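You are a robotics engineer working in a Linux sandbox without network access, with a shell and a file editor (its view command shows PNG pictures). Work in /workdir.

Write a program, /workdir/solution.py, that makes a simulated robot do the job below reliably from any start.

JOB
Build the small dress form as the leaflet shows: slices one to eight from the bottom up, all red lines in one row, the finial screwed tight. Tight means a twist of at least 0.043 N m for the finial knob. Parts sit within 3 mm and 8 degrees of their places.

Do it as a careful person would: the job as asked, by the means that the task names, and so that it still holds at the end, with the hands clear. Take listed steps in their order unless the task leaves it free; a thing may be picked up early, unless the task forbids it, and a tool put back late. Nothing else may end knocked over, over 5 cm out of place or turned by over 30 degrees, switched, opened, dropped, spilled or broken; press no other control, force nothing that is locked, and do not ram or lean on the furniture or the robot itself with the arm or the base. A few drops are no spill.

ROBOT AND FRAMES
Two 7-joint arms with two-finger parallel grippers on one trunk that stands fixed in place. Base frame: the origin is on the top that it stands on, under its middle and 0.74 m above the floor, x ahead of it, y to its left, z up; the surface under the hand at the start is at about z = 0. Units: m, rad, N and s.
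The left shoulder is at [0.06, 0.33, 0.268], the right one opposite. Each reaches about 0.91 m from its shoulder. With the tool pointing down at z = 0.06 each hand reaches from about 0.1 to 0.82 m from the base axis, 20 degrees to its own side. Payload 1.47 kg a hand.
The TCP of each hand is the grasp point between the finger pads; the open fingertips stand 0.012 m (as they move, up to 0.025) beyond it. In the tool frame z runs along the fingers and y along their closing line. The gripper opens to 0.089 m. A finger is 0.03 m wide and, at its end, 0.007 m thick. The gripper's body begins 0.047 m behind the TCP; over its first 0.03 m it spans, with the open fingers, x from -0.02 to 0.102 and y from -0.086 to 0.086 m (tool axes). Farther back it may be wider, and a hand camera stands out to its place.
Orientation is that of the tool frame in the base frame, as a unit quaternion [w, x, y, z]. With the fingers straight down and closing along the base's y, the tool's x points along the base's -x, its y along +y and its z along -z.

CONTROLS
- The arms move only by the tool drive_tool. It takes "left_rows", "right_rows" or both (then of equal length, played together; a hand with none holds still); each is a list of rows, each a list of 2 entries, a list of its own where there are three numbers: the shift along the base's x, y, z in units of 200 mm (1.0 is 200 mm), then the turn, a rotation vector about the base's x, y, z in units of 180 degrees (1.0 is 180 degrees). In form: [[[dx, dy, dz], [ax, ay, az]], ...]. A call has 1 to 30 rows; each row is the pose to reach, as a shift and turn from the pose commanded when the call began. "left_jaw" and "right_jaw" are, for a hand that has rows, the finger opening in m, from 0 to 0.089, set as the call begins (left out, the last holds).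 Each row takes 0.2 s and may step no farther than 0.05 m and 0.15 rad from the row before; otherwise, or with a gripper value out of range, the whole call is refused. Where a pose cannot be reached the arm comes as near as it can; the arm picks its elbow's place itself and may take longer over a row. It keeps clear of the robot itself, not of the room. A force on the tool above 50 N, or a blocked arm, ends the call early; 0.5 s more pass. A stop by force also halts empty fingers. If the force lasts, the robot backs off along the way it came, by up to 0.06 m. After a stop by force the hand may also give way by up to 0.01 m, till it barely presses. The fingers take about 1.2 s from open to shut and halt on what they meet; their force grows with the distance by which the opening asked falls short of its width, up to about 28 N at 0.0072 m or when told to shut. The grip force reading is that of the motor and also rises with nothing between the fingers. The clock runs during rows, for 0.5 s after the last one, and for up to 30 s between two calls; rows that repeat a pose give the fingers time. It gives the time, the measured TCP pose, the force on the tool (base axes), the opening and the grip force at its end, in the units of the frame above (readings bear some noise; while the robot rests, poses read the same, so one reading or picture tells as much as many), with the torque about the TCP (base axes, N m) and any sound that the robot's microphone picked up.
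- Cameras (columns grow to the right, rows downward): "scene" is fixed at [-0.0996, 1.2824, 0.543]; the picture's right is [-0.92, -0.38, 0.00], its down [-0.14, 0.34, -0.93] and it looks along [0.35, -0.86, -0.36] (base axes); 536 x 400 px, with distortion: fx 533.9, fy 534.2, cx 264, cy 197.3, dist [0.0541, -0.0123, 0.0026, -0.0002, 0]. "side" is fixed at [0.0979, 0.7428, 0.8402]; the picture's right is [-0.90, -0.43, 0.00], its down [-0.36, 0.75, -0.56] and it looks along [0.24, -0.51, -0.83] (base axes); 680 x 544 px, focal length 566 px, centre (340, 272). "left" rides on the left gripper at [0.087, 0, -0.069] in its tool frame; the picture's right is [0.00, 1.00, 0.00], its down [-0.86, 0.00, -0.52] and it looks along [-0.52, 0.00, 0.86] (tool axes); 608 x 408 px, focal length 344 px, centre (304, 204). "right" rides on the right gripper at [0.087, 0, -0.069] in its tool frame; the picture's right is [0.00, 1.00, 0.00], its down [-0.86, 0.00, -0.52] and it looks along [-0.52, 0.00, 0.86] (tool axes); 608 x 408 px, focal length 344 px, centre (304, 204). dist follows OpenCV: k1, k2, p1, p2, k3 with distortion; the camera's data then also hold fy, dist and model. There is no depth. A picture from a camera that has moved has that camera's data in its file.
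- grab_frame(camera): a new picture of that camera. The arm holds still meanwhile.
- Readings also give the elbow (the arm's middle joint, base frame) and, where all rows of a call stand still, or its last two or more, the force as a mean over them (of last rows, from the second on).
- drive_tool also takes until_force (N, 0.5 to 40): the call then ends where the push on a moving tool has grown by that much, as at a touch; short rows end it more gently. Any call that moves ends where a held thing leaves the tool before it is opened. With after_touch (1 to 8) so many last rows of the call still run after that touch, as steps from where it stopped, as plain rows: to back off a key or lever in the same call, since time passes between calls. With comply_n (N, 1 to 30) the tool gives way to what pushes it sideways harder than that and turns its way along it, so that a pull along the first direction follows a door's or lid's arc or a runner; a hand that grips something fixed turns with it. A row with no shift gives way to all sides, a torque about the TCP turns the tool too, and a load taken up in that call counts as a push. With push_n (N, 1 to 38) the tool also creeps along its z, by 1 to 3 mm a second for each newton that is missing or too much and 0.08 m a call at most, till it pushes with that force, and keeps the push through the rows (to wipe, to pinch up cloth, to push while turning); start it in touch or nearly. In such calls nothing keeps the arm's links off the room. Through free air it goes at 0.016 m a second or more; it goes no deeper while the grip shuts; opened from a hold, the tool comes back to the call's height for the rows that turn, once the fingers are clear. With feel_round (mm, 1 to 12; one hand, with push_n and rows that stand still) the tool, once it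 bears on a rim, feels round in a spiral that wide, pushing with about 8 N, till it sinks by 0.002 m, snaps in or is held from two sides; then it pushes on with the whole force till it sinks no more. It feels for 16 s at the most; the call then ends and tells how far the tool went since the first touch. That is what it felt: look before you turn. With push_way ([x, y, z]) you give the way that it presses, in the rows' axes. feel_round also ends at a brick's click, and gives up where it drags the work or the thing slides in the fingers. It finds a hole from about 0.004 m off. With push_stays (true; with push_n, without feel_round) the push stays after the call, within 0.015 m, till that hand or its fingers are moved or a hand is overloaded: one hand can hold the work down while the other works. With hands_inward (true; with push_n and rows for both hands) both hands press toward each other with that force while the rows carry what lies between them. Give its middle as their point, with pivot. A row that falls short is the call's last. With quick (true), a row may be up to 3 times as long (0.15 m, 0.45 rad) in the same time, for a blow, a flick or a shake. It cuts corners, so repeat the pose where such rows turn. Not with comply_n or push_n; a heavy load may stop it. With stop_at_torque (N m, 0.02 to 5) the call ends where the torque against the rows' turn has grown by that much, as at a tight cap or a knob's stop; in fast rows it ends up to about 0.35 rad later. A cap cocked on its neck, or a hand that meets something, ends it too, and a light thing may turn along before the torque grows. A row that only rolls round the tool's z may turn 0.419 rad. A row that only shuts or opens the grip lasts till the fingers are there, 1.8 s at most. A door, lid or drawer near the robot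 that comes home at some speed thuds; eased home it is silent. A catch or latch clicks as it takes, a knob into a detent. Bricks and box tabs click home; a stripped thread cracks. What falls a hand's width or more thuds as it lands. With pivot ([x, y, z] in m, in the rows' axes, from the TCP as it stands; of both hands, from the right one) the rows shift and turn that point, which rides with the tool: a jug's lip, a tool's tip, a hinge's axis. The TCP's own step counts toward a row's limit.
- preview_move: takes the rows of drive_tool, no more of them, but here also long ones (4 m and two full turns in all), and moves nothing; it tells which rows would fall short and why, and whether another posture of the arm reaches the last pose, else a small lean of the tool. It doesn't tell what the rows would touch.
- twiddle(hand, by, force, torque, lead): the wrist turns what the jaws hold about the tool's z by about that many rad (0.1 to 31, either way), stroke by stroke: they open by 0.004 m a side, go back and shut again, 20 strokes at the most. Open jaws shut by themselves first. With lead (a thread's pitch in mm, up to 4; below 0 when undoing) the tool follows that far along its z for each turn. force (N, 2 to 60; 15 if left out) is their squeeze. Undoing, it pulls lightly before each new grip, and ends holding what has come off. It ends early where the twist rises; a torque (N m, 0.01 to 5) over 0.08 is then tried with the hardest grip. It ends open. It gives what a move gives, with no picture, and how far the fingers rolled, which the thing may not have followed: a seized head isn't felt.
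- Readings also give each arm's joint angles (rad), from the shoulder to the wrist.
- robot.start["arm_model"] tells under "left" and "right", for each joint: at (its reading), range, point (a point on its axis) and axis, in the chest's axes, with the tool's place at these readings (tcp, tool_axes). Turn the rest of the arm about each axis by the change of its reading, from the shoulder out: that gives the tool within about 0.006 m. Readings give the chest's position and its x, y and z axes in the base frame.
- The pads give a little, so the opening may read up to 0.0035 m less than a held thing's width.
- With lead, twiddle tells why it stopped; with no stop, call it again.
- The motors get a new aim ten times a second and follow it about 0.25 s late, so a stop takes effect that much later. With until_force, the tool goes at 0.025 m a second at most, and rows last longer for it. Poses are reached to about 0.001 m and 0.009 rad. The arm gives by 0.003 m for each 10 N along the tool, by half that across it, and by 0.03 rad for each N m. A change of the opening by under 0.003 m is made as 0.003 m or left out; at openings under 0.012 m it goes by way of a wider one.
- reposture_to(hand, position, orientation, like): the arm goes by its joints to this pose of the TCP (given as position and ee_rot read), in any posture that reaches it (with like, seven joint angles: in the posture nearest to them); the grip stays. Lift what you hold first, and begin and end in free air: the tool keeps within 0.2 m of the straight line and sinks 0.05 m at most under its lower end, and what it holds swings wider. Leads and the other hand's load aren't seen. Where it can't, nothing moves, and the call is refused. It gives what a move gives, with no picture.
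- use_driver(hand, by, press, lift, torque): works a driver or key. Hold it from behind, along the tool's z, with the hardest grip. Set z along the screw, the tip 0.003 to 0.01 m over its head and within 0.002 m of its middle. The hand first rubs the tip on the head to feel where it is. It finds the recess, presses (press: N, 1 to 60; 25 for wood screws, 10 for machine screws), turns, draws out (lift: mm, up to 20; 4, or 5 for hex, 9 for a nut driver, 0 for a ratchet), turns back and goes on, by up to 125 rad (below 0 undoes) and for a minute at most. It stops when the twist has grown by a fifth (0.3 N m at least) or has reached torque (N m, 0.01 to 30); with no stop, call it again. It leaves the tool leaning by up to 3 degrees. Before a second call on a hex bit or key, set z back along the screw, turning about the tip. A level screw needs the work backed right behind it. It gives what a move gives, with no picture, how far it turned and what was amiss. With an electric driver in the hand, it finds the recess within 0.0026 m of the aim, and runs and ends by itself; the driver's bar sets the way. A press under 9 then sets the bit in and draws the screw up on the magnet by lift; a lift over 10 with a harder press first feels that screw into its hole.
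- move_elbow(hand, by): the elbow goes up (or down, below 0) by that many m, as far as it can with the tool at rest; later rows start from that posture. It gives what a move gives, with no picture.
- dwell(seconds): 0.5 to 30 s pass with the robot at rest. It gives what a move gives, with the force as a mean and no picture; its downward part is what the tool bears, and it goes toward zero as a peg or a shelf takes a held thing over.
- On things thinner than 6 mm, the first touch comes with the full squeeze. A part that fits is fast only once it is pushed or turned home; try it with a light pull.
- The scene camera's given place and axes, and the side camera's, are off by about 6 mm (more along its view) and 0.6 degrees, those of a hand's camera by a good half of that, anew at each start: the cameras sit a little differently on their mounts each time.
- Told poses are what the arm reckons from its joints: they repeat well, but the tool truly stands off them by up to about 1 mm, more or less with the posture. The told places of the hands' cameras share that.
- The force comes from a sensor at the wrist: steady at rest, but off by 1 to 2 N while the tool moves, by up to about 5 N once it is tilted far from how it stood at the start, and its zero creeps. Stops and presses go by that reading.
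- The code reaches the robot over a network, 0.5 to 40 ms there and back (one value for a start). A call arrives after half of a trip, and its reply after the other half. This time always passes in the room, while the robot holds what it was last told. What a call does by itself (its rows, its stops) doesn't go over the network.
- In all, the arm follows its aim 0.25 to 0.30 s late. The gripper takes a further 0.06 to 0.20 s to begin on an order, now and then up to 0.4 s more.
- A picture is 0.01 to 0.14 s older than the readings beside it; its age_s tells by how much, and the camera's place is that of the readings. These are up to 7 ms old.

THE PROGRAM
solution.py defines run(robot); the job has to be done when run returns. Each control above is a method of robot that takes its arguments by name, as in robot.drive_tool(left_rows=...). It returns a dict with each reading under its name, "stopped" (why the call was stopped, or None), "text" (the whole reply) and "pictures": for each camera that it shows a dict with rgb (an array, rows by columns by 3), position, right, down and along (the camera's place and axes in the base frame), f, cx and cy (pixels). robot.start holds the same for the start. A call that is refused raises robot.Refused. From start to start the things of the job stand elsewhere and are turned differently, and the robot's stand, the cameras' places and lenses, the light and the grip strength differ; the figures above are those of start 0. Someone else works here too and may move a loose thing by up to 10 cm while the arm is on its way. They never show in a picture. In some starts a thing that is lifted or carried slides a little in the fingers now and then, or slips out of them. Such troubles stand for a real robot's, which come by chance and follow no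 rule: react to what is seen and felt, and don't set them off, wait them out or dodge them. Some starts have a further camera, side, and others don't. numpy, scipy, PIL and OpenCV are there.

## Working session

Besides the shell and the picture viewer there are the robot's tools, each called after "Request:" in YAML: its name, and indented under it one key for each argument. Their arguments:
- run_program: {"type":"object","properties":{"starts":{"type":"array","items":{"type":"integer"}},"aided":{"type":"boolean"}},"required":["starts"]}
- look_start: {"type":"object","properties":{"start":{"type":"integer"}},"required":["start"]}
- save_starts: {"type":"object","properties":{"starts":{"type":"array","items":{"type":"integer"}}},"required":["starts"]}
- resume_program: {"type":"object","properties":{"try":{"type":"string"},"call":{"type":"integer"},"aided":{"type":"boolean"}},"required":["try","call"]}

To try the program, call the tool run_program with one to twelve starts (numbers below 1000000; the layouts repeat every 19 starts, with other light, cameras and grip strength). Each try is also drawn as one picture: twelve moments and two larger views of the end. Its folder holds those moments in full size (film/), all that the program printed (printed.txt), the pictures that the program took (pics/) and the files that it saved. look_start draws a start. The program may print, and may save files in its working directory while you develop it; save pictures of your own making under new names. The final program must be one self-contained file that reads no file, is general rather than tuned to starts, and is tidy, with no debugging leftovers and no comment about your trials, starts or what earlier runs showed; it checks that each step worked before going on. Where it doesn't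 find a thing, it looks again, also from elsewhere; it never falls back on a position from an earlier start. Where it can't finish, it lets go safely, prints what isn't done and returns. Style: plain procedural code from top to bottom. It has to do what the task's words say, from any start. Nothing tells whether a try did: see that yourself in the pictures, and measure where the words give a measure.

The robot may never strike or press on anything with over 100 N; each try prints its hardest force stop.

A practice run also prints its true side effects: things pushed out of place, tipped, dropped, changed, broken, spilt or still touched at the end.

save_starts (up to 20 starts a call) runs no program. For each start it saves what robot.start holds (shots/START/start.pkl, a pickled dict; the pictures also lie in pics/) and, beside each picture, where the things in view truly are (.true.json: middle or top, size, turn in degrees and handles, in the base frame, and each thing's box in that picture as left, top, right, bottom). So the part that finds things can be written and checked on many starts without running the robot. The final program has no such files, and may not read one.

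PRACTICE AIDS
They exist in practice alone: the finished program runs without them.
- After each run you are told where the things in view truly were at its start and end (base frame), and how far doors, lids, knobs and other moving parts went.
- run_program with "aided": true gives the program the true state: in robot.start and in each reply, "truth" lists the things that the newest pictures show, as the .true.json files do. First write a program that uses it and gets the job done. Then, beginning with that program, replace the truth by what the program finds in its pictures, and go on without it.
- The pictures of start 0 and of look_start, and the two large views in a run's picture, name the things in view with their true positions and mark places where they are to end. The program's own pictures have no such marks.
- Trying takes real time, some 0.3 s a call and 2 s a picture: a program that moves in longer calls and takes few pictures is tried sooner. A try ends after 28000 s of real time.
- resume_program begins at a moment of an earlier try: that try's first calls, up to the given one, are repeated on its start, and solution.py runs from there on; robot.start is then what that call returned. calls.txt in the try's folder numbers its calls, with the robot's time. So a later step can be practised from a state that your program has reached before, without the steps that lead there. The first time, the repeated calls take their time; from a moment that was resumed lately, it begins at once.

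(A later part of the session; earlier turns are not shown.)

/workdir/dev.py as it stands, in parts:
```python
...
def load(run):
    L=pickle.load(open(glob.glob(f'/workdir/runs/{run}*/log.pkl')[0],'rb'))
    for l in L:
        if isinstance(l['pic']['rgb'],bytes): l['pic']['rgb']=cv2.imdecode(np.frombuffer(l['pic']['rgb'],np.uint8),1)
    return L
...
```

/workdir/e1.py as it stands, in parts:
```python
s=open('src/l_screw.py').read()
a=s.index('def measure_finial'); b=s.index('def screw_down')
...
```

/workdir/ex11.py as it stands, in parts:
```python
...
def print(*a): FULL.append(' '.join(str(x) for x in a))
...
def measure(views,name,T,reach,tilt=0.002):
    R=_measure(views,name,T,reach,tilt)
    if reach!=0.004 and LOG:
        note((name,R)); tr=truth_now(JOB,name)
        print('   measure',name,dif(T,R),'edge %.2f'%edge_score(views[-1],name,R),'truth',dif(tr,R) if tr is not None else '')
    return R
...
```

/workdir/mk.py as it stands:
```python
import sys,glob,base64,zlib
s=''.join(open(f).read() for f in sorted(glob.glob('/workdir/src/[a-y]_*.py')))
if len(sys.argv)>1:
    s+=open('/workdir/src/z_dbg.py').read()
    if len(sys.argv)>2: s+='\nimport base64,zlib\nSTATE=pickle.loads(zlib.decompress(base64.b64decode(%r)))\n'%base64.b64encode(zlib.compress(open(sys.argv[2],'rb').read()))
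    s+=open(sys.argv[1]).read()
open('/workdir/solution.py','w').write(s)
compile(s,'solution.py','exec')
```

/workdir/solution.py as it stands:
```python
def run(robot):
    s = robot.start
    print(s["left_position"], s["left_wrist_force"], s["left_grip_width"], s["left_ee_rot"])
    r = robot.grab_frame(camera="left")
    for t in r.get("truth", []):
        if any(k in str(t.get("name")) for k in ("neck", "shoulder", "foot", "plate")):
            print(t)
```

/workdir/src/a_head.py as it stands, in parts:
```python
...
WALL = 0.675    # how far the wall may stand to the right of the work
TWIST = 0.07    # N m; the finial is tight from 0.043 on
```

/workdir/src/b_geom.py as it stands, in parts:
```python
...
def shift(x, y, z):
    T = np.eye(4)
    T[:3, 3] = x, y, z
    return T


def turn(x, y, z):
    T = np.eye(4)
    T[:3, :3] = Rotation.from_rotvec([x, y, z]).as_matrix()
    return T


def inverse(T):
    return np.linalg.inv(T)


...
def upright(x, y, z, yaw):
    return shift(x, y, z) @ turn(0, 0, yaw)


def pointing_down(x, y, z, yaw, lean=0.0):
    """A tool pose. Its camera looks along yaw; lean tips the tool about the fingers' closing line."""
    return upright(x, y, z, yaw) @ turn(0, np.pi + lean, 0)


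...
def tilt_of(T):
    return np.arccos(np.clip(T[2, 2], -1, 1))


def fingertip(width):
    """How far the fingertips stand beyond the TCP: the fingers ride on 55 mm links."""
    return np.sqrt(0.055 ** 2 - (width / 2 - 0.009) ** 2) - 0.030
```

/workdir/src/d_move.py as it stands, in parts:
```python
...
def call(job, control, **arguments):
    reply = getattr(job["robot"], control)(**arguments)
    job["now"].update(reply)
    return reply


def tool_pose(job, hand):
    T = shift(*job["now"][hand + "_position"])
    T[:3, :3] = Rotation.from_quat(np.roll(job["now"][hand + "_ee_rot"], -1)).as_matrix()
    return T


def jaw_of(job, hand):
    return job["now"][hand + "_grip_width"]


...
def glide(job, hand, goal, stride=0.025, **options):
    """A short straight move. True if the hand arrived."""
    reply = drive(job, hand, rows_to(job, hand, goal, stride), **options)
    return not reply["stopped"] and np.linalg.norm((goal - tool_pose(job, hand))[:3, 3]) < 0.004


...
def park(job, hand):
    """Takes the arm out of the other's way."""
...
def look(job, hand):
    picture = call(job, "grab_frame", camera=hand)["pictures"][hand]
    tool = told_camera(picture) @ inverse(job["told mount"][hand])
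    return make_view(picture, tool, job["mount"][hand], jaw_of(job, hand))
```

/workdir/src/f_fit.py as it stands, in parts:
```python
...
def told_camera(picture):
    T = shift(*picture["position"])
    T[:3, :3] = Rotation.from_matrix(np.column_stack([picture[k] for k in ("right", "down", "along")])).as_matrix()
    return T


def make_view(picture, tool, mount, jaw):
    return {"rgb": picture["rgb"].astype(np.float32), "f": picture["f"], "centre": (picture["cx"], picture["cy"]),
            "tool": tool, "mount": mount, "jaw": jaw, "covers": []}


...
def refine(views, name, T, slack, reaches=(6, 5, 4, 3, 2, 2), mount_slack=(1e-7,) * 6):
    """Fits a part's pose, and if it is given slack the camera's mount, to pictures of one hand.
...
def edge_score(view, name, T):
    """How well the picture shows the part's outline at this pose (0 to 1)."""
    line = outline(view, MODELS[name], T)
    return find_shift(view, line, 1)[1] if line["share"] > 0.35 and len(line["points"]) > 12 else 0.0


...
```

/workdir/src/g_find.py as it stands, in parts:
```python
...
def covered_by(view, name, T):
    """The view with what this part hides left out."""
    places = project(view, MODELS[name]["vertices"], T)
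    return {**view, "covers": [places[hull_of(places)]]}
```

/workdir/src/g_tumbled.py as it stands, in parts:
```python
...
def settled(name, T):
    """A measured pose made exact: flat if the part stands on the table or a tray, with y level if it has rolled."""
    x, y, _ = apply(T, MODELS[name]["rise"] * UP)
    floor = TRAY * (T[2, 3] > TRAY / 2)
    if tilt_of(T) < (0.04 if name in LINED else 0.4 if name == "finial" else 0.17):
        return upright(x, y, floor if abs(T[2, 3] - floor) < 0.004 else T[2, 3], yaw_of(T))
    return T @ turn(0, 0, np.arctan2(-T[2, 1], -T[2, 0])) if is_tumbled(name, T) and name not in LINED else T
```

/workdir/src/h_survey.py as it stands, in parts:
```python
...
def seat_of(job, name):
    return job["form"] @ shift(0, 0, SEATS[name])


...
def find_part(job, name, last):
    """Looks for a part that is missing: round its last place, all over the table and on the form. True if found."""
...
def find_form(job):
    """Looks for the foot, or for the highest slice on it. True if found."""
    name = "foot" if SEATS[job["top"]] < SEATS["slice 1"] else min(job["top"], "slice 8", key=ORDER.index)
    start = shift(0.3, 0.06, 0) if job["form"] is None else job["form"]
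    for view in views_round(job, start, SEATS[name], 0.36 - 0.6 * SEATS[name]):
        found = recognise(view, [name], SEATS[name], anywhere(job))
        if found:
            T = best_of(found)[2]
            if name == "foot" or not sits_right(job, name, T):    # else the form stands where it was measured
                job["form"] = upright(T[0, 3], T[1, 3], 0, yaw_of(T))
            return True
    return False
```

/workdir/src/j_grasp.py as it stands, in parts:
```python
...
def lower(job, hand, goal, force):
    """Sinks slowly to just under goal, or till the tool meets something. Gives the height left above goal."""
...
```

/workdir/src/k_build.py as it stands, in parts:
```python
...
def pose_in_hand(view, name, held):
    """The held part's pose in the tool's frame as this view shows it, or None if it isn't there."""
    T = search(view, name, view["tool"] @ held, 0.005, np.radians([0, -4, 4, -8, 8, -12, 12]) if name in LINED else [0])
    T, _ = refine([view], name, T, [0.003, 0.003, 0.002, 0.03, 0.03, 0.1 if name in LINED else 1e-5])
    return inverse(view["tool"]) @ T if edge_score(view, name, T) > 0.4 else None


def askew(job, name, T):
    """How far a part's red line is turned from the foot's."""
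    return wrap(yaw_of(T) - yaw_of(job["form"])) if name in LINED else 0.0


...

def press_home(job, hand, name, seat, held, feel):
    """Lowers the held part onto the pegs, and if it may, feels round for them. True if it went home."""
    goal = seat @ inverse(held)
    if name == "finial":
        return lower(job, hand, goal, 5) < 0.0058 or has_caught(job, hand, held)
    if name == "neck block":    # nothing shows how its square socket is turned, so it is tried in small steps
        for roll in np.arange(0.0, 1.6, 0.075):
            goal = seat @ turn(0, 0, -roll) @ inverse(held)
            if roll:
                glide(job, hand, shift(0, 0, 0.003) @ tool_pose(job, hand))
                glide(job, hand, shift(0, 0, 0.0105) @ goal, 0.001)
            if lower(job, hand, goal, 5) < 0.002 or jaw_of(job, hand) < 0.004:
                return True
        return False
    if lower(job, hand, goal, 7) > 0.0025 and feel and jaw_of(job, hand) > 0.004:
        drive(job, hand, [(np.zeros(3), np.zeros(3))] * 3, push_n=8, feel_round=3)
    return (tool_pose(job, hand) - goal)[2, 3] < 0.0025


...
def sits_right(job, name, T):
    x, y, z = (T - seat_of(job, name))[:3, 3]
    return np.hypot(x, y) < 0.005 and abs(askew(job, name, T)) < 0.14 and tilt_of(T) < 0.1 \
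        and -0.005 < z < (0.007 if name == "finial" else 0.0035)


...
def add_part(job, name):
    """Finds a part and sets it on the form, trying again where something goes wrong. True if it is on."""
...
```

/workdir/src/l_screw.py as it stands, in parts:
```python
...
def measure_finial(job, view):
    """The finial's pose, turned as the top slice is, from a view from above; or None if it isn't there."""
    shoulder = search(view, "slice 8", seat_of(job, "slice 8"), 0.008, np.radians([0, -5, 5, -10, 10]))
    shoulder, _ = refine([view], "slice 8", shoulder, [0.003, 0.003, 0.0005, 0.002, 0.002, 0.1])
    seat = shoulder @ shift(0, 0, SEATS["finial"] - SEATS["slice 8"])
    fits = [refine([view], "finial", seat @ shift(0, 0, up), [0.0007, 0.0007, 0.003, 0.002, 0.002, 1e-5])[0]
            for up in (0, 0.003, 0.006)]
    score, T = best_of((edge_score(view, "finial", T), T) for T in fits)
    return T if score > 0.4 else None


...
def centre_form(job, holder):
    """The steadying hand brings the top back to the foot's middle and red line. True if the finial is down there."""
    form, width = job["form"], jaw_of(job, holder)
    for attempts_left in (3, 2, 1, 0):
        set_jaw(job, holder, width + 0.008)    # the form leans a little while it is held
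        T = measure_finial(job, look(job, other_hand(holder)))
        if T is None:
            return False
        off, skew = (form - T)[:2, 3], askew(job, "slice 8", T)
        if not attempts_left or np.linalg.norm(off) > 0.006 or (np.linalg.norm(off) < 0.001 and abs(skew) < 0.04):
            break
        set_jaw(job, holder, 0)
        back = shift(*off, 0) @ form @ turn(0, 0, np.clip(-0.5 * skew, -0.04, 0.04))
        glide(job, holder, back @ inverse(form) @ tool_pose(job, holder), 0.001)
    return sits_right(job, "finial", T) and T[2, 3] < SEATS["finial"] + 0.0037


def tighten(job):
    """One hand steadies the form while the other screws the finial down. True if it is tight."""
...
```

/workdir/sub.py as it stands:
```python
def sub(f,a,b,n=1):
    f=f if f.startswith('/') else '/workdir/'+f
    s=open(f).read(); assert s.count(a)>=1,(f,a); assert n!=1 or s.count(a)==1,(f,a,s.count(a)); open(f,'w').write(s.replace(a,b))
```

```bash
cd /workdir && cat ex11.py | head -80; cat src/f_fit.py
```

```text
def stack(job,tag):
    o=[]; F=None
    for n in ORDER:
        T=job.get('truths',{}).get(n)
        if n=='foot': F=T
        if T is not None and F is not None: d=dif(F@shift(0,0,SEATS[n]),T); o.append('%s(%.1f,%.1f,%.0f,%.0f)'%(n[:2]+n[-1],d[0],d[1],d[2],d[5]))
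    print(tag,' '.join(o))
def short(x):
    if isinstance(x,np.ndarray) and x.shape==(4,4): return '[%.3f %.3f %.3f y%.0f t%.0f]'%(*x[:3,3],np.degrees(yaw_of(x)),np.degrees(tilt_of(x)))
    if isinstance(x,dict): return 'v'
    if isinstance(x,(tuple,list)): return '('+','.join(short(y) for y in x if not isinstance(y,dict))+')' if len(x)<5 else '..'
    if isinstance(x,np.ndarray): return '.'
    if isinstance(x,(float,np.floating)): return '%.4f'%x
    return str(x)
FULL=[]
def traced(fname,quiet=lambda r:False):
    f=globals()[fname]
    def g(job,*a,**k):
        old=job.get('tag',''); job['tag']=fname+' '+' '.join(x for x in a if isinstance(x,str))
        r=f(job,*a,**k); job['tag']=old
        line='#%d t%.0f %s %s -> %s'%(job.get('n',0),job['now']['time'],fname,' '.join(x for x in a if isinstance(x,str)),short(r))
        FULL.append(line)
        if not quiet(r): say(line)
        return r
    globals()[fname]=g
import builtins
def say(*a): builtins.print(*a)
def print(*a): FULL.append(' '.join(str(x) for x in a))
traced('put_down',lambda r:r is not None); traced('square_up',lambda r:True)
for n in 'find_form calibrate tighten steady screw_down'.split(): traced(n,lambda r:bool(r))
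traced('examine',lambda r:True); traced('make_room',lambda r:not r); traced('find_part',lambda r:bool(r)); traced('survey',lambda r:True); traced('hand_over'); traced('plan_meeting',lambda r:r is not None); traced('close_views',lambda r:True); traced('free_spots',lambda r:len(r)>0)
traced('press_home',lambda r:True)
for n in 'get_ready set_on is_seated add_part'.split(): traced(n,lambda r:bool(r))
for n in 'travel park'.split(): traced(n,lambda r:True)
for n in 'grasp aim_on_top measure_torso'.split(): traced(n,lambda r:r is not None)
traced('plan_grip',lambda r:r[0] is not None); traced('lower',lambda r:True); traced('plan_steadying',lambda r:True); traced('has_caught'); traced('centre_form',lambda r:bool(r))
_measure=measure
def measure(views,name,T,reach,tilt=0.002):
    R=_measure(views,name,T,reach,tilt)
    if reach!=0.004 and LOG:
        note((name,R)); tr=truth_now(JOB,name)
        print('   measure',name,dif(T,R),'edge %.2f'%edge_score(views[-1],name,R),'truth',dif(tr,R) if tr is not None else '')
    return R
_pih=pose_in_hand
def pose_in_hand(view,name,held):
    R=_pih(view,name,held); tr=truth_now(JOB,name)
    if R is None: say('#%d in hand none'%JOB['n'],name)
    else:
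        note((name,view['tool']@R)); print('   in hand',name,dif(held,R),'edge %.2f'%edge_score(view,name,view['tool']@R),'truth',dif(tr,view['tool']@R) if tr is not None else '')
    return R
_mf=measure_finial
def measure_finial(job,view):
    T=_mf(job,view); print('   finial',None if T is None else dif(seat_of(job,'finial'),T))
    if T is not None: note(('finial',T))
    return T
_new_job=new_job
def new_job(robot):
    global JOB
    JOB=_new_job(robot); return JOB
_add_part=add_part
def add_part(job,name):
    pickle.dump({k:v for k,v in job.items() if k in('arm','room','form','top','told mount','mount','n')}|{'sightings':[(a,b,c) for a,b,c,d in job['sightings']]},open('st_%s.pkl'%name.replace(' ',''),'wb'))
    return _add_part(job,name)
_run=run
def run(robot):
    try: _run(robot); say(FULL[-1],'t%.0f'%JOB['now']['time'],'calls',JOB['n'],'cpu %.0f'%time.process_time(),'lower',sum('lower' in l for l in FULL),'left tool',sum('left the tool' in l for l in FULL),'travel fails',sum('travel' in l and 'False' in l for l in FULL),'leant',sum('leant' in l for l in FULL),'staged',sum('put_down' in l for l in FULL))
    finally: savelog(); open('full.txt','w').write('\n'.join(FULL))

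# ---------------------------------------------------------------- fitting a part's outline to pictures

def told_camera(picture):
    T = shift(*picture["position"])
    T[:3, :3] = Rotation.from_matrix(np.column_stack([picture[k] for k in ("right", "down", "along")])).as_matrix()
    return T


def make_view(picture, tool, mount, jaw):
    return {"rgb": picture["rgb"].astype(np.float32), "f": picture["f"], "centre": (picture["cx"], picture["cy"]),
            "tool": tool, "mount": mount, "jaw": jaw, "covers": []}


def camera_of(view):
    return view["tool"] @ view["mount"]


def project(view, points, T=np.eye(4)):
    local = apply(inverse(camera_of(view)) @ T, points)
    return local[..., :2] / np.maximum(local[..., 2:], 0.005) * view["f"] + view["centre"]


def cast(view, pixel, z):
    """The point at height z that a pixel shows."""
    camera = camera_of(view)
    ray = camera[:3, :3] @ np.append((np.asarray(pixel) - view["centre"]) / view["f"], 1)
    return camera[:3, 3] + ray * (z - camera[2, 3]) / min(ray[2], -1e-6)


def pixels(image, places):
    flat = np.asarray(places, np.float32).reshape(-1, 2)
    padded = np.resize(flat, (len(flat) // 1024 + 1, 1024, 2))
    values = cv2.remap(image, padded, None, cv2.INTER_LINEAR, borderMode=cv2.BORDER_REPLICATE)
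    return values.reshape(-1, *image.shape[2:])[:len(flat)].reshape(*np.shape(places)[:-1], *image.shape[2:])


def hull_of(places):
    return cv2.convexHull(places.astype(np.float32), returnPoints=False)[:, 0]


def depth_inside(hull, places):
    """How deep pixels lie inside a convex polygon (negative outside)."""
    inward = unit((np.roll(hull, -1, 0) - hull)[:, ::-1] * [-1, 1])
    return (places @ inward.T - (hull * inward).sum(1)).min(1)


def finger_covers(view):
    """Polygons that the two fingers hide."""
    tip, half = fingertip(view["jaw"]), view["jaw"] / 2
    covers = []
    for side in (-1, 1):
        corners = [[x, side * (half + y), tip + z] for x in (-0.016, 0.016)
                   for y, z in ((0, 0), (0.007, 0), (0, -0.05), (0.016, -0.05))]
        places = project(view, corners, view["tool"])
        covers.append(places[hull_of(places)])
    return covers


def in_sight(view, places, margin=3.0):
    size = np.array(view["rgb"].shape[1::-1])
    seen = np.all((places > margin) & (places < size - 1 - margin), axis=1)
    for cover in finger_covers(view) + view["covers"]:
        seen &= depth_inside(cover, places) < -margin
    return seen


def outline(view, model, T, spacing=3.0):
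    """Points on the part's visible edges, with their pixels and their normals in the picture."""
    vertices = model["vertices"]
    places = project(view, vertices, T)
    eye = apply(inverse(T), camera_of(view)[:3, 3])
    ends, red, owners, hulls = [], [], [], []
    for number, piece in enumerate(model["pieces"]):
        hull = piece["index"][hull_of(places[piece["index"]])]
        sight = unit(eye - vertices[piece["edges"][:, 0]])
        facing = np.einsum("ek,efk->ef", sight, piece["normals"]).min(1) > 0.12
        ends += [np.column_stack([hull, np.roll(hull, -1)]), piece["edges"][facing]]
        red += [np.zeros(len(hull), bool), piece["red"][facing]]
        owners.append(np.full(len(hull) + facing.sum(), number))
        hulls.append(places[hull])
    ends, red, owners = np.vstack(ends), np.concatenate(red), np.concatenate(owners)
    along = places[ends[:, 1]] - places[ends[:, 0]]
    length = np.linalg.norm(along, axis=1)
    passed = np.cumsum(length)
    marks = np.arange(min(spacing, passed[-1]) / 2, passed[-1], max(spacing, passed[-1] / 600))
    edge = np.searchsorted(passed, marks)
    part = (1 - (passed[edge] - marks) / length[edge])[:, None]
    points = vertices[ends[edge, 0]] * (1 - part) + vertices[ends[edge, 1]] * part
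    places = project(view, points, T)
    seen = in_sight(view, places)
    share = seen.mean()
    owner, bases = owners[edge], np.array([piece["base"] for piece in model["pieces"]])
    for number, hull in enumerate(hulls):
        behind = (owner != number) & ((owner < number) == (eye[2] > bases[np.maximum(owner, number)]))
        seen[behind] &= depth_inside(hull, places[behind]) < -1.5
    edge = edge[seen]
    return {"points": points[seen], "places": places[seen], "normals": unit(along[edge, ::-1] * [1, -1]),
            "red": red[edge], "share": share}


def edge_profiles(view, line, reach):
    """The strength of colour steps along each normal, every half pixel within reach."""
    offsets = np.arange(-reach - 2, reach + 2.1, 0.5)
    across = line["normals"][:, ::-1] * [1, -1]
    places = (line["places"][:, None, None] + offsets[:, None, None] * line["normals"][:, None, None]
              + np.array([-1.2, 0, 1.2])[:, None] * across[:, None, None])
    colours = pixels(view["rgb"], places).mean(2)
    taps = np.arange(-4, 5) * np.exp(-np.arange(-4, 5) ** 2 / 4.5)
    steps = np.lib.stride_tricks.sliding_window_view(colours, 9, axis=1) @ (2 * taps / (taps @ np.arange(-4, 5)))
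    strength = np.where(line["red"][:, None], np.maximum(steps @ RED, 0), np.linalg.norm(steps, axis=2))
    level = colours.mean((1, 2))[:, None]
    return offsets[4:-4], strength * np.sqrt(150 / (level + 30))


def find_edges(view, line, reach):
    """For each outline point, how far along its normal the likeliest edge lies, and a weight."""
    offsets, strength = edge_profiles(view, line, reach)
    before, here, after = strength[:, :-2], strength[:, 1:-1], strength[:, 2:]
    merit = np.where((here >= before) & (here > after), here ** 0.7 * np.exp(-(offsets[1:-1] / reach) ** 2), 0)
    rows, best = np.arange(len(merit)), merit.argmax(1)
    before, here, after = before[rows, best], here[rows, best], after[rows, best]
    offset = offsets[1:-1][best] + 0.25 * (before - after) / np.minimum(before - 2 * here + after, -1e-6)
    weight = (merit[rows, best] > 0) * here ** 2 / (here ** 2 + 8.0 ** 2)
    return np.clip(offset, -reach, reach), weight / (1 + (3 * offset / reach) ** 2) ** 2


def edge_maps(view):
    """For eight directions, how clearly each pixel shows an edge across that direction (0 to 1)."""
    if "maps" not in view:
        smooth = cv2.GaussianBlur(view["rgb"], (0, 0), 1.1)
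        across, down = (cv2.Sobel(smooth, cv2.CV_32F, dx, 1 - dx, scale=1 / 8) for dx in (1, 0))
        xx, xy, yy = (cv2.transform(a * b, np.ones((1, 3)))
                      for a, b in ((across, across), (across, down), (down, down)))
        steps = np.array([np.sqrt(np.abs(c * c * xx + 2 * c * s * xy + s * s * yy)) for c, s in
                          np.float32([(np.cos(angle), np.sin(angle)) for angle in np.arange(8) * np.pi / 8])])
        view["maps"] = np.maximum(steps - np.roll(steps, 4, 0), 0) / (steps + 3)
    return view["maps"]


def outline_scores(view, line, moves):
    """How well the outline lies on edges when it is moved by each of these whole pixel steps."""
    maps = edge_maps(view)
    _, height, width = maps.shape
    direction = np.round(np.arctan2(*line["normals"].T[::-1]) * 8 / np.pi).astype(int) % 8
    columns, rows = np.round(line["places"]).astype(int).T
    columns, rows = np.clip(columns + moves[:, :1], 0, width - 1), np.clip(rows + moves[:, 1:], 0, height - 1)
    return maps.ravel()[(direction * height + rows) * width + columns].mean(1)


def find_shift(view, line, reach):
    """The pixel step within reach that best lays the whole outline on edges, and its score."""
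    steps = np.arange(-reach, reach + 1)
    moves = np.stack(np.meshgrid(steps, steps), 2).reshape(-1, 2)
    scores = outline_scores(view, line, moves)
    return moves[scores.argmax()], scores.max()


def twist(step):
    return shift(*step[:3]) @ turn(*step[3:])


def edge_terms(view, model, T, reach):
    """The outline's errors and weights, and its slopes for small motions of the part, the camera and the tool."""
    line = outline(view, model, T)
    if len(line["points"]) < 12:
        return np.zeros(0), np.zeros(0), np.zeros((0, 18))
    if reach > 9:
        move, score = find_shift(view, line, reach)
        error = line["normals"] @ move
        weight = np.full(len(error), 8 * (score > 0.25) / len(error))
    else:
        error, weight = find_edges(view, line, reach)
    seen_from = inverse(camera_of(view)) @ T
    points = apply(seen_from, line["points"])
    depth, normals = points[:, 2:], line["normals"]
    gradient = view["f"] / depth * np.hstack([normals, -(normals * points[:, :2]).sum(1, keepdims=True) / depth])
    slopes = []
    for frame, sign in ((inverse(seen_from), 1), (np.eye(4), -1), (view["mount"], -1)):
        way = sign * gradient @ frame[:3, :3].T
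        slopes += [way, np.cross(apply(frame, points), way)]
    return error, weight, np.hstack(slopes)


def refine(views, name, T, slack, reaches=(6, 5, 4, 3, 2, 2), mount_slack=(1e-7,) * 6):
    """Fits a part's pose, and if it is given slack the camera's mount, to pictures of one hand.

    A slack tells how far each of x, y, z and the three turns may be off. Returns the pose and the mount.
    """
    count = 12 + 6 * len(views)
    spread = np.concatenate([slack, mount_slack, np.tile([0.0004] * 3 + [0.0008] * 3, len(views))])
    state = np.zeros(count)
    for reach in reaches:
        normal, pull = np.diag(spread ** -2.0), -state / spread ** 2
        for k, view in enumerate(views):
            index = np.r_[:12, 12 + 6 * k:18 + 6 * k]
            if reach > 9:
                edge_maps(view)
            moved = {**view, "mount": view["mount"] @ twist(state[6:12]),
                     "tool": view["tool"] @ twist(state[index[12:]])}
            error, weight, slopes = edge_terms(moved, MODELS[name], T @ twist(state[:6]), reach)
            normal[np.ix_(index, index)] += slopes.T @ (slopes * weight[:, None])
            pull[index] += slopes.T @ (weight * error)
        state += np.linalg.solve(normal, pull)
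    return T @ twist(state[:6]), views[0]["mount"] @ twist(state[6:12])


def mark_shades(view, mark, poses):
    """For each pose of a part, the picture's pattern at the place of its mark, without its level and contrast."""
    local = (inverse(camera_of(view)) @ poses).astype(np.float32)
    x, y, z = (local[:, :3, :3] @ mark["points"].T.astype(np.float32) + local[:, :3, 3:]).swapaxes(0, 1)
    scale = view["f"] / np.maximum(z, 0.005)
    places = np.stack([x * scale + view["centre"][0], y * scale + view["centre"][1]], 2)
    shade = pixels(cv2.transform(view["rgb"], mark["colour"][None]), places)
    shade -= shade.mean(1, keepdims=True)
    return shade / np.sqrt((shade ** 2).sum(1, keepdims=True) + 9 * shade.shape[1])


def mark_score(view, mark, poses):
    """For each pose of a part, how well the picture shows its mark there (-1 to 1)."""
    return mark_shades(view, mark, poses) @ mark["ink"]


def edge_score(view, name, T):
    """How well the picture shows the part's outline at this pose (0 to 1)."""
    line = outline(view, MODELS[name], T)
    return find_shift(view, line, 1)[1] if line["share"] > 0.35 and len(line["points"]) > 12 else 0.0


def middle_of(name, T):
    return apply(T, MODELS[name]["rise"] / 2 * UP)


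def best_shift(view, name, T, reach):
    """The shift of T, within reach (m) and level if seen from above, at which the outline fits best: (score, pose)."""
    line, camera = outline(view, MODELS[name], T), camera_of(view)
    if len(line["points"]) <= 12:
        return -1.0, T
    sight = middle_of(name, T) - camera[:3, 3]
    move, score = find_shift(view, line, int(reach * view["f"] / np.linalg.norm(sight)) + 1)
    ray = sight + camera[:3, :2] @ move * (sight @ camera[:3, 2]) / view["f"]
    return score, shift(*(ray * sight[2] / ray[2] if unit(ray)[2] < -0.4 else ray) - sight) @ T


def best_of(scored):
    return max(scored, key=lambda entry: entry[0])


def search(view, name, T, reach, yaws=(0.0,)):
    """The pose, within reach of T and turned by one of the yaws, whose outline fits best."""
    return best_of(best_shift(view, name, T @ turn(0, 0, yaw), reach) for yaw in yaws)[1]
```

```bash
cd /workdir && python3 mk.py ex11.py
```

```text
(no output)
```

Request:
run_program:
  starts: [189]

```text
start 189: the program ran to its end; ended at 692 s after 398 calls; force stops 0; side effects: none; picture: runs/065_start189/film.png
truly, at the start (base frame, m): dress form foot middle [0.363, -0.001, 0.015], turned -178.0 degrees; turned stem middle [0.198, -0.158, 0.018], turned 79.0 degrees; oval plate middle [0.272, 0.173, 0.016], turned -90.0 degrees; thigh slice middle [0.371, -0.163, 0.019], turned -82.0 degrees; hip slice middle [0.445, 0.297, 0.019], turned -97.0 degrees; high hip slice middle [0.465, -0.281, 0.019], turned -77.0 degrees; waist slice middle [0.356, 0.173, 0.019], turned -93.0 degrees; midriff slice middle [0.374, -0.288, 0.019], turned -80.0 degrees; bust slice middle [0.154, 0.229, 0.013], turned 8.0 degrees; chest slice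 middle [0.45, -0.158, 0.019], turned -84.0 degrees; shoulder slice middle [0.356, 0.297, 0.019], turned -82.0 degrees; neck block middle [0.438, 0.143, 0.018], turned -178.0 degrees; finial knob middle [0.296, -0.34, 0.017], turned 19.0 degrees; stem tray middle [0.373, -0.225, 0.005], turned -86.0 degrees; dress form leaflet middle [0.632, 0.035, 0.133], turned -91.0 degrees; slice tray middle [0.357, 0.235, 0.005], turned -90.0 degrees
truly, at the end (base frame, m): dress form foot middle [0.363, -0.001, 0.015], turned -178.0 degrees; turned stem middle [0.363, -0.001, 0.036], turned 93.0 degrees; oval plate middle [0.363, -0.002, 0.056], turned -176.0 degrees; thigh slice middle [0.363, -0.003, 0.071], turned -176.0 degrees; hip slice middle [0.363, -0.003, 0.089], turned -176.0 degrees; high hip slice middle [0.362, -0.002, 0.107], turned -176.0 degrees; waist slice middle [0.362, 0.0, 0.124], turned -176.0 degrees; midriff slice middle [0.362, 0.003, 0.142], turned -175.0 degrees; bust slice middle [0.361, 0.004, 0.16], turned -176.0 degrees; chest slice middle [0.361, 0.004, 0.178], turned -177.0 degrees; shoulder slice middle [0.362, 0.0, 0.196], turned -179.0 degrees; neck block middle [0.361, -0.001, 0.213], turned -178.0 degrees; finial knob middle [0.361, -0.001, 0.228], turned 113.0 degrees; yellow t-shirt middle [0.341, 0.557, 0.032], its own corners (two of the hem, then the upper outer ends) [[0.337, 0.636, 0.001], [0.345, 0.564, 0.001], [0.243, 0.508, 0.001], [0.418, 0.612, 0.001]], the middle of its top edge [0.318, 0.473, 0.005], 20% lying open; slice tray middle [0.357, 0.235, 0.005], turned -90.0 degrees; stem tray middle [0.373, -0.225, 0.005], turned -86.0 degrees
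The dress form is built and its finial is tight. t692 calls 398 cpu 20 lower 13 left tool 0 travel fails 0 leant 0 staged 1
```

```bash
cd /workdir && grep -n "neck" runs/065_start189/full.txt | cut -c1-200; python3 mk.py && cp solution.py cur.py && cat > t50.py <<'E'
import pickle,json,glob,cv2,numpy as np
from cur import *
st=pickle.load(open('runs/065_start189/st_neckblock.pkl','rb'))
def V(n,jaw=0.0257):
    f=glob.glob(f'runs/062_start189/pics/{n}_*.png')[0]; hand=f.split('_')[-1][:-4]
    p=json.load(open(f[:-4]+'.json')); p['rgb']=cv2.imread(f)[...,::-1]
    return make_view(p,told_camera(p)@inverse(st['told mount'][hand]),st['mount'][hand],jaw)
np.set_printoptions(precision=1,suppress=True)
name='neck block'
held=inverse(pointing_down(0,0,0.0055,0)@shift(0,0,-fingertip(0.0256)))
print(held[:3,3]*1000)
for n in ['369','372','447','522','596']:
    v=V(n); h=pose_in_hand(v,name,held); print(n,h[:3,3]*1000,np.degrees(tilt_of(v['tool']@h)),edge_score(v,name,v['tool']@h))
    T=measure([covered_by(v,name,v['tool']@h)],'slice 8',seat_of(st,'slice 8'),0.01); print('    top',(T-seat_of(st,'slice 8'))[:3,3]*1000,np.degrees(askew(st,'slice 8',T)),edge_score(v,'slice 8',T))
    held=h
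for n in ['361','363']:
    v=V(n,0.038)
    T=measure([v],name,upright(0.438,0.143,0.006,0),0.012,0.01); print(n,T[:3,3]*1000,np.degrees(tilt_of(T)))
T=measure([V('361',0.038),V('363',0.038)],name,T,0.003,0.05); print(T[:3,3]*1000,np.degrees(tilt_of(T)), settled(name,T)[:3,3]*1000)
E
python3 t50.py; grep -n "def measure(" -A22 cur.py; grep -n "def settled" -A16 cur.py; grep -n "def views_round" -A22 cur.py;  grep -n "def get_ready" -A32 cur.py
```

```text
302:#314 t399 plan_grip neck block -> (left,([0.000 -0.000 0.030 y120 t180],0.0256,.),True)
303:#314 t399 make_room neck block -> False
306:   measure neck block [ 0.1 -0.2  0.7 -0.1 -0.   0. ] edge 0.65 truth 
307:   measure neck block [-0.2 -0.  -1.3 -4.3 -1.4  0. ] edge 0.67 truth 
308:#322 t409 grasp left neck block -> [-0.001 -0.000 0.030 y120 t180]
310:   in hand neck block [ 0.4 -0.4 -0.5 -0.5  0.4  0. ] edge 0.60 truth 
312:#326 t413 aim_on_top neck block -> [0.362 -0.001 0.202 y-178 t0]
313:   in hand neck block [ 0.1 -0.1  0.  -0.  -0.   0. ] edge 0.58 truth 
315:#332 t421 press_home left neck block -> True
316:#333 t422 square_up left neck block -> None
317:#333 t422 set_on left neck block -> True
318:   measure neck block [ 0.9 -0.2 -0.9  0.  -0.   0. ] edge 0.65 truth 
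319:#336 t424 is_seated neck block -> True
320:#336 t424 add_part neck block -> True
332:   measure neck block [ 1.3 -0.5 -1.2 -0.   0.  -0. ] edge 0.67 truth 
[ 0.   0.  30.4]
369 [ 0.1 -0.3 31. ] 0.6141117436323887 0.59866744
    top [-1.2 -0.6 -0.6] -0.20003410208994782 0.61553216
372 [ 0.4 -0.3 30.9] 1.5280826319508591 0.5918854
    top [-1.4 -0.4 -0.6] -0.14648398836103382 0.46541324
447 [ 0.6 -0.3 34.3] 0.46858988129734547 0.60601574
    top [0.5 3.4 1. ] -12.317621725829733 0.34336004
522 [ 0.3 -0.2 34.7] 0.13936604573562608 0.6167577
    top [0.6 2.3 1.1] -11.400913540163755 0.3200581
596 [ 0.4 -0.2 34.8] 0.2733637255654918 0.6062639
    top [1.2 1.6 1.6] -11.681295465014745 0.3216674
361 [438.5 142.8   7.1] 0.12178276246160762
363 [438.  143.3   6. ] 0.08351438253743149
[438.2 142.9   6. ] 3.56416816493563 [437.9 143.8   6. ]
856:def measure(views, name, T, reach, tilt=0.002):
857-    """Fits a part that stands within reach of T to the views."""
858-    keyed = MODELS[name]["period"] > 0
859-    T = search(views[-1], name, T, reach, np.radians([0, -5, 5, -10, 10]) if keyed else [0])
860-    return refine(views, name, T, [0.003, 0.003, 0.003, tilt, tilt, 0.1 if keyed else 1e-5])[0]
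861-
862-
863-def slice_guesses(view, names, place):
864-    """Names and poses of the slices whose digit may be the dark patch at this place."""
865-    poses = level_poses(place + np.mgrid[-3:4, -3:4, :1].reshape(3, -1).T * 0.0013, np.arange(36) * np.pi / 18)
866-    grid = MODELS[SLICES[0]]["mark"]
867-    shades, guesses = mark_shades(view, grid, poses @ shift(*-grid["anchor"])), []
868-    for name in names:
869-        mark = MODELS[name]["mark"]
870-        scores = shades @ mark["ink"]
871-        first = scores.argmax()
872-        second = np.argmax(scores * (poses[:, :3, 0] @ poses[first, :3, 0] < 0))
873-        guesses += [(scores[k], name, poses[k] @ shift(*-mark["anchor"])) for k in (first, second)]
874-    guesses.sort(key=lambda guess: -guess[0])
875-    return [(name, T) for score, name, T in guesses[:4] if score > max(0.7, guesses[0][0] - 0.15)]
876-
877-
878-def outline_guess(view, name, place):
1070:def settled(name, T):
1071-    """A measured pose made exact: flat if the part stands on the table or a tray, with y level if it has rolled."""
1072-    x, y, _ = apply(T, MODELS[name]["rise"] * UP)
1073-    floor = TRAY * (T[2, 3] > TRAY / 2)
1074-    if tilt_of(T) < (0.04 if name in LINED else 0.4 if name == "finial" else 0.17):
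1075-        return upright(x, y, floor if abs(T[2, 3] - floor) < 0.004 else T[2, 3], yaw_of(T))
1076-    return T @ turn(0, 0, np.arctan2(-T[2, 1], -T[2, 0])) if is_tumbled(name, T) and name not in LINED else T
1077-
1078-
1079-# ---------------------------------------------------------------- looking round
1080-
1081-def fixed_balls(job, snug=False):
1082-    """What stands on the table and may hide a part: the arms' columns, the camera stand and the form."""
1083-    columns = [arm["balls"][arm["link"] == 0] for arm in job["arm"].values()]
1084-    return np.vstack([*columns, pedestal_balls()[:20], form_balls(job, snug)])
1085-
1086-
1143:def views_round(job, T, height=0.0, distance=0.27):
1144-    """Yields views of the table at some height: round the pose T if there is one, then all over."""
1145-    middle = job["room"]["middle"]
1146-    areas = [] if T is None else [(hand, T[0, 3], T[1, 3], 0.125, 0.125) for hand in hands_near(job, T[1, 3])]
1147-    for reach_x, reach_y in ((0.26, 0.22), (0.36, 0.34)):
1148-        areas += [(hand, 0.26, middle + side * reach_y, reach_x, reach_y) for hand, side in zip(HANDS[::-1], (-1, 1))]
1149-    for hand, *area in areas:
1150-        park(job, other_hand(hand))
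1151-        yield from views_over(job, hand, table_spots(job, *area) + height * UP, distance)
1152-
1153-
1154-def loose_parts(job):
1155-    return ORDER[ORDER.index(job["top"]) + 1:]
1156-
1157-
1158-def seat_of(job, name):
1159-    return job["form"] @ shift(0, 0, SEATS[name])
1160-
1161-
1162-def whereabouts(job):
1163-    """The likeliest pose of each loose part that has been seen, and the view of it. No two share a place."""
1164-    found = {}
1165-    for _, name, T, view in sorted(job["sightings"], key=lambda sighting: -sighting[0]):
1326:def get_ready(job):
1327-    """Finds the foot, calibrates both hand cameras on it and surveys the parts. True if building can begin."""
1328-    for hand in HANDS:
1329-        set_jaw(job, hand, 0.02)
1330-    if not find_form(job):
1331-        return False
1332-    x, y, _ = job["form"][:3, 3]
1333-    job["room"] = {"leaflet": max(job["room"]["leaflet"] - 0.01, x + 0.12), "middle": y}
1334-    for hand in HANDS:
1335-        for attempt in range(5):
1336-            park(job, other_hand(hand))
1337-            if calibrate(job, hand):
1338-                break
1339-            if attempt == 4 or not find_form(job):
1340-                return False
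1341-    survey(job)
1342-    return True
1343-
1344-
1345-# ---------------------------------------------------------------- ways to hold a part
1346-# A grip is (the tool's pose in the part's frame, the width held, a drawback).
1347-
1348-LEANS = (0.3, -0.3, 0.45, -0.45, 0.6, 0.9)
1349-
1350-
1351-def upright_grips(name, leans):
1352-    """Keyed parts are held by their pegs, round ones by the body."""
1353-    model = MODELS[name]
1354-    over = model["rise"] + 0.0012
1355-    if not model["period"]:
1356-        holds = [(0, 0.0055, yaw, off, 2 * model["radius"], 0.3 * abs(off))
1357-                 for yaw in np.arange(12) * np.pi / 6 for off in ((0, 0.007, -0.007) if leans == (0,) else (0,))]
1358-    elif name in ("stem", "slice 8"):
```

```bash
cd /workdir && for r in runs/060_start*; do awk '/aim_on_top neck/{f=1} /press_home.*neck/{f=0; printf "| "} f&&/lower/{printf "%.1f ", $NF*1000}' $r/full.txt; echo; done; cat ex22.py | cut -c1-220; grep -n "measure(" src/[a-y]*.py | cut -c1-150
```

```text
6.7 6.6 6.4 6.8 6.8 6.7 6.8 6.7 6.8 6.9 6.7 6.0 5.8 5.4 -1.3 | 
6.8 6.8 6.7 6.4 6.0 -0.8 | 
7.5 7.5 7.3 7.3 7.4 7.5 6.8 6.5 6.4 -0.5 | 
-0.6 | 
7.2 7.2 6.8 6.5 6.2 5.8 -0.9 | 
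-0.9 | 
6.2 6.4 6.5 6.6 6.7 7.2 7.0 6.8 7.2 7.3 6.8 6.9 6.8 6.6 6.7 6.3 6.2 6.0 -1.1 | 
5.5 -0.8 | 
7.2 6.4 6.0 -0.8 | 
-0.7 | 
6.0 6.3 6.6 6.5 6.9 6.7 7.2 6.9 6.8 7.4 7.0 6.8 6.9 6.9 6.5 6.4 6.3 5.9 5.1 -0.8 | 
7.2 7.1 7.0 7.2 7.0 7.1 7.1 6.7 6.5 6.4 6.2 5.9 5.6 -1.1 | 

def traced(fname):
    f=globals()[fname]
    def g(job,*a,**k):
        r=f(job,*a,**k); print('#%d t%.0f'%(job.get('n',0),job['now']['time']),fname,len(r) if fname=='close_views' else r is not None and r is not False); return r
    globals()[fname]=g
for n in 'close_views examine grasp put_down set_on'.split(): traced(n)
def run(robot):
    job={'robot':robot,'now':dict(robot.start),'chance':np.random.default_rng(0),'shut':dict.fromkeys(HANDS,False),'tried grips':[],'tried ways':[],**STATE,'sightings':[]}
    job['lens']={h:make_view(call(job,'grab_frame',camera=h)['pictures'][h],None,None,0) for h in HANDS}
    last=tool_pose(job,'left')@shift(0,0,0.04)
    print(find_part(job,'neck block',last), add_part(job,'neck block'))
src/g_find.py:32:def measure(views, name, T, reach, tilt=0.002):
src/g_find.py:119:            T = measure([view], name, T, 0.004)
src/i_setup.py:49:            if edge_score(views[-1], "foot", measure(views[-1:], "foot", job["form"], 0.025, 0.02)) < 0.35:
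src/j_grasp.py:166:    T = measure(views, name, T, 0.012, 0.01 if flat else 0.05)
src/j_grasp.py:172:    T = measure(views, name, T, 0.003, 0.05)
src/k_build.py:20:    T = measure([view], top, seat_of(job, top), 0.01)
src/k_build.py:125:    T = measure([view], name, seat_of(job, name), 0.006)
```

```bash
cd /workdir && python3 - <<'E'
from sub import sub
sub('src/k_build.py','''def press_home(job, hand, name, seat, held, feel):''','''def turn_home(job, hand, name, seat, held):
    """Nothing shows how the neck block's square socket is turned, so it is tried in small steps. True if it went on."""
    height = 0.0065    # over the seat, where it rests on the peg
    for roll in np.arange(0.0, 1.6, 0.075):
        goal, expected = seat @ turn(0, 0, -roll) @ inverse(held), height
        if roll:
            glide(job, hand, shift(0, 0, max(0.0105 - height, 0.003)) @ tool_pose(job, hand))
            glide(job, hand, shift(0, 0, 0.0105) @ goal, 0.001)
        height = lower(job, hand, goal, 5)
        if height > 0.002 and abs(height - expected) > 0.0012:    # it may have slid in the fingers
            held = pose_in_hand(look(job, hand), name, held)
            if held is None:
                return False
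            height = (tool_pose(job, hand) @ held - seat)[2, 3]
        if height <= 0.002 or jaw_of(job, hand) < 0.004:
            return True
    return False


def press_home(job, hand, name, seat, held, feel):''')
sub('src/k_build.py','''    if name == "neck block":    # nothing shows how its square socket is turned, so it is tried in small steps
        for roll in np.arange(0.0, 1.6, 0.075):
            goal = seat @ turn(0, 0, -roll) @ inverse(held)
            if roll:
                glide(job, hand, shift(0, 0, 0.003) @ tool_pose(job, hand))
                glide(job, hand, shift(0, 0, 0.0105) @ goal, 0.001)
            if lower(job, hand, goal, 5) < 0.002 or jaw_of(job, hand) < 0.004:
                return True
        return False
''','''    if name == "neck block":
        return turn_home(job, hand, name, seat, held)
''')
sub('src/g_find.py','np.radians([0, -5, 5, -10, 10]) if keyed else [0]','SKEWS if keyed else [0]')
sub('src/l_screw.py','0.008, np.radians([0, -5, 5, -10, 10]))','0.008, SKEWS)')
sub('src/a_head.py','''TWIST = 0.07 ''','''SKEWS = np.radians([0, -5, 5, -10, 10, -15, 15, -20, 20])    # how a part may be turned from what is expected
TWIST = 0.07 ''')
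sub('src/h_survey.py','''            if name == "foot" or not sits_right(job, name, T):    # else the form stands where it was measured
''','''            if name == "foot" or np.linalg.norm((T - start)[:2, 3]) > 0.005:    # else the foot is where it was measured
''')
sub('src/l_screw.py','''    return sits_right(job, "finial", T) and T[2, 3] < SEATS["finial"] + 0.0037''','''    return sits_right(job, "finial", T) and abs(skew) < 0.1 and T[2, 3] < SEATS["finial"] + 0.0037''')
E
python3 mk.py; awk 'length>120' solution.py; cp solution.py cur.py; cat >> t50.py <<'E'
v=V('745',0.089); T,_=refine([v], "torso", st["form"], [0.004, 0.004, 0.0005, 0.001, 0.001, 0.02], (20, 8, 6, 5, 4, 3, 2, 2)); print((T-st['form'])[:3,3]*1000, edge_score(v,'torso',T))
for n in ['750','773','781']:
    T=measure_finial(st,V(n,0.034)); print(n,(T-seat_of(st,'finial'))[:3,3]*1000,np.degrees(askew(st,'slice 8',T)))
E
python3 t50.py; head -c 600 ex22.py | cut -c1-200; grep -n "STATE" mk.py *.py | head -5 | cut -c1-200; cat mk.py; grep -h "foot middle" runs/060_start186/printed.txt | head -2 | cut -c1-100; grep -n "find_form" runs/060_start186/full.txt
```

```text
[ 0.   0.  30.4]
369 [ 0.1 -0.3 31. ] 0.6141117436323887 0.59866744
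    top [-1.2 -0.6 -0.6] -0.20003410208994782 0.61553216
372 [ 0.4 -0.3 30.9] 1.5280826319508591 0.5918854
    top [-1.4 -0.4 -0.6] -0.14648398836103382 0.46541324
447 [ 0.6 -0.3 34.3] 0.46858988129734547 0.60601574
    top [-0.5  0.3 -0.2] -21.400121204607107 0.46872962
522 [ 0.3 -0.2 34.7] 0.13936604573562608 0.6167577
    top [-0.4 -0.3 -0.7] -19.88408640469175 0.49013302
596 [ 0.4 -0.2 34.8] 0.2733637255654918 0.6062639
    top [ 0.2 -0.6 -0.7] -19.541643751722027 0.47613895
361 [438.5 142.8   7.1] 0.12178276246160762
363 [438.  143.3   6. ] 0.08351438253743149
[438.2 142.9   6. ] 3.56416816493563 [437.9 143.8   6. ]
[ 1.2  2.2 -0.4] 0.37605602
750 [0.  1.  5.8] -17.303731266274166
773 [-0.6 -0.2 -0.4] -19.941628250834526
781 [ 0.4 -0.4 -0.8] -19.331418617078015

def traced(fname):
    f=globals()[fname]
    def g(job,*a,**k):
        r=f(job,*a,**k); print('#%d t%.0f'%(job.get('n',0),job['now']['time']),fname,len(r) if fname=='close_views' else r is not None and r is not False); return r
    globals()[fname]=g
for n in 'close_views examine grasp put_down set_on'.split(): traced(n)
def run(robot):
    job={'robot':robot,'now':dict(robot.start),'chance':np.random.default_rng(0),'shut':dict.fromkeys(HANDS,False),'tried grips':[],'tried ways':[],**STATE,'sightings':[]}
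    job['lens']={h:make_view(call(job,'grab_frame',camera=h)['pictures'][h],None,None,
mk.py:5:    if len(sys.argv)>2: s+='\nimport base64,zlib\nSTATE=pickle.loads(zlib.decompress(base64.b64decode(%r)))\n'%base64.b64encode(zlib.compress(open(sys.argv[2],'rb').read()))
ex12.py:11:    job={**STATE,'robot':robot,'now':dict(robot.start)}
ex16.py:66:    job={'robot':robot,'now':dict(robot.start),'chance':np.random.default_rng(0),'shut':dict.fromkeys(HANDS,False),'tried grips':[],'tried ways':[],**STATE,'sightings':[],'top':'finial'}
ex17.py:66:    job={'robot':robot,'now':dict(robot.start),'chance':np.random.default_rng(0),'shut':dict.fromkeys(HANDS,False),'tried grips':[],'tried ways':[],**STATE}
ex17.py:67:    last={n:T for _,n,T in sorted(STATE['sightings'],key=lambda s:s[0])}; job['sightings']=[]
import sys,glob,base64,zlib
s=''.join(open(f).read() for f in sorted(glob.glob('/workdir/src/[a-y]_*.py')))
if len(sys.argv)>1:
    s+=open('/workdir/src/z_dbg.py').read()
    if len(sys.argv)>2: s+='\nimport base64,zlib\nSTATE=pickle.loads(zlib.decompress(base64.b64decode(%r)))\n'%base64.b64encode(zlib.compress(open(sys.argv[2],'rb').read()))
    s+=open(sys.argv[1]).read()
open('/workdir/solution.py','w').write(s)
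compile(s,'solution.py','exec')
4:#6 t10 find_form  -> True
16:#16 t25 find_form  -> True
```

```bash
cd /workdir && cat > ex23.py <<'E'

def traced(fname):
    f=globals()[fname]
    def g(job,*a,**k):
        r=f(job,*a,**k); print('#%d t%.0f'%(job.get('n',0),job['now']['time']),fname,'%.4f'%r if fname=='lower' else r is not None and r is not False); return r
    globals()[fname]=g
for n in 'examine grasp put_down set_on lower find_form steady screw_down centre_form measure_torso'.split(): traced(n)
_th=turn_home
def turn_home(job,hand,name,seat,held): return _th(job,hand,name,seat,shift(0,0,-0.0033)@held)
_pih=pose_in_hand
def pose_in_hand(view,name,held):
    R=_pih(view,name,held); print('  in hand',None if R is None else np.round(R[:3,3]*1000,1)); return R
_mf=measure_finial
def measure_finial(job,view):
    T=_mf(job,view); print('  finial',None if T is None else (np.round((T-seat_of(job,'finial'))[:3,3]*1000,1),round(np.degrees(askew(job,'slice 8',T)),1))); return T
def run(robot):
    job={'robot':robot,'now':dict(robot.start),'chance':np.random.default_rng(0),'shut':dict.fromkeys(HANDS,False),'tried grips':[],'tried ways':[],**STATE,'sightings':[]}
    job['lens']={h:make_view(call(job,'grab_frame',camera=h)['pictures'][h],None,None,0) for h in HANDS}
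    print(jaw_of(job,'left'),tool_pose(job,'left')[:3,3])
    print(find_part(job,'neck block',shift(0.44,0.14,0)), add_part(job,'neck block'), find_part(job,'finial',shift(0.3,-0.34,0)), add_part(job,'finial'), tighten(job))
    for h in HANDS: park(job,h)
E
python3 mk.py ex23.py runs/065_start189/st_neckblock.pkl
```

```text
(no output)
```

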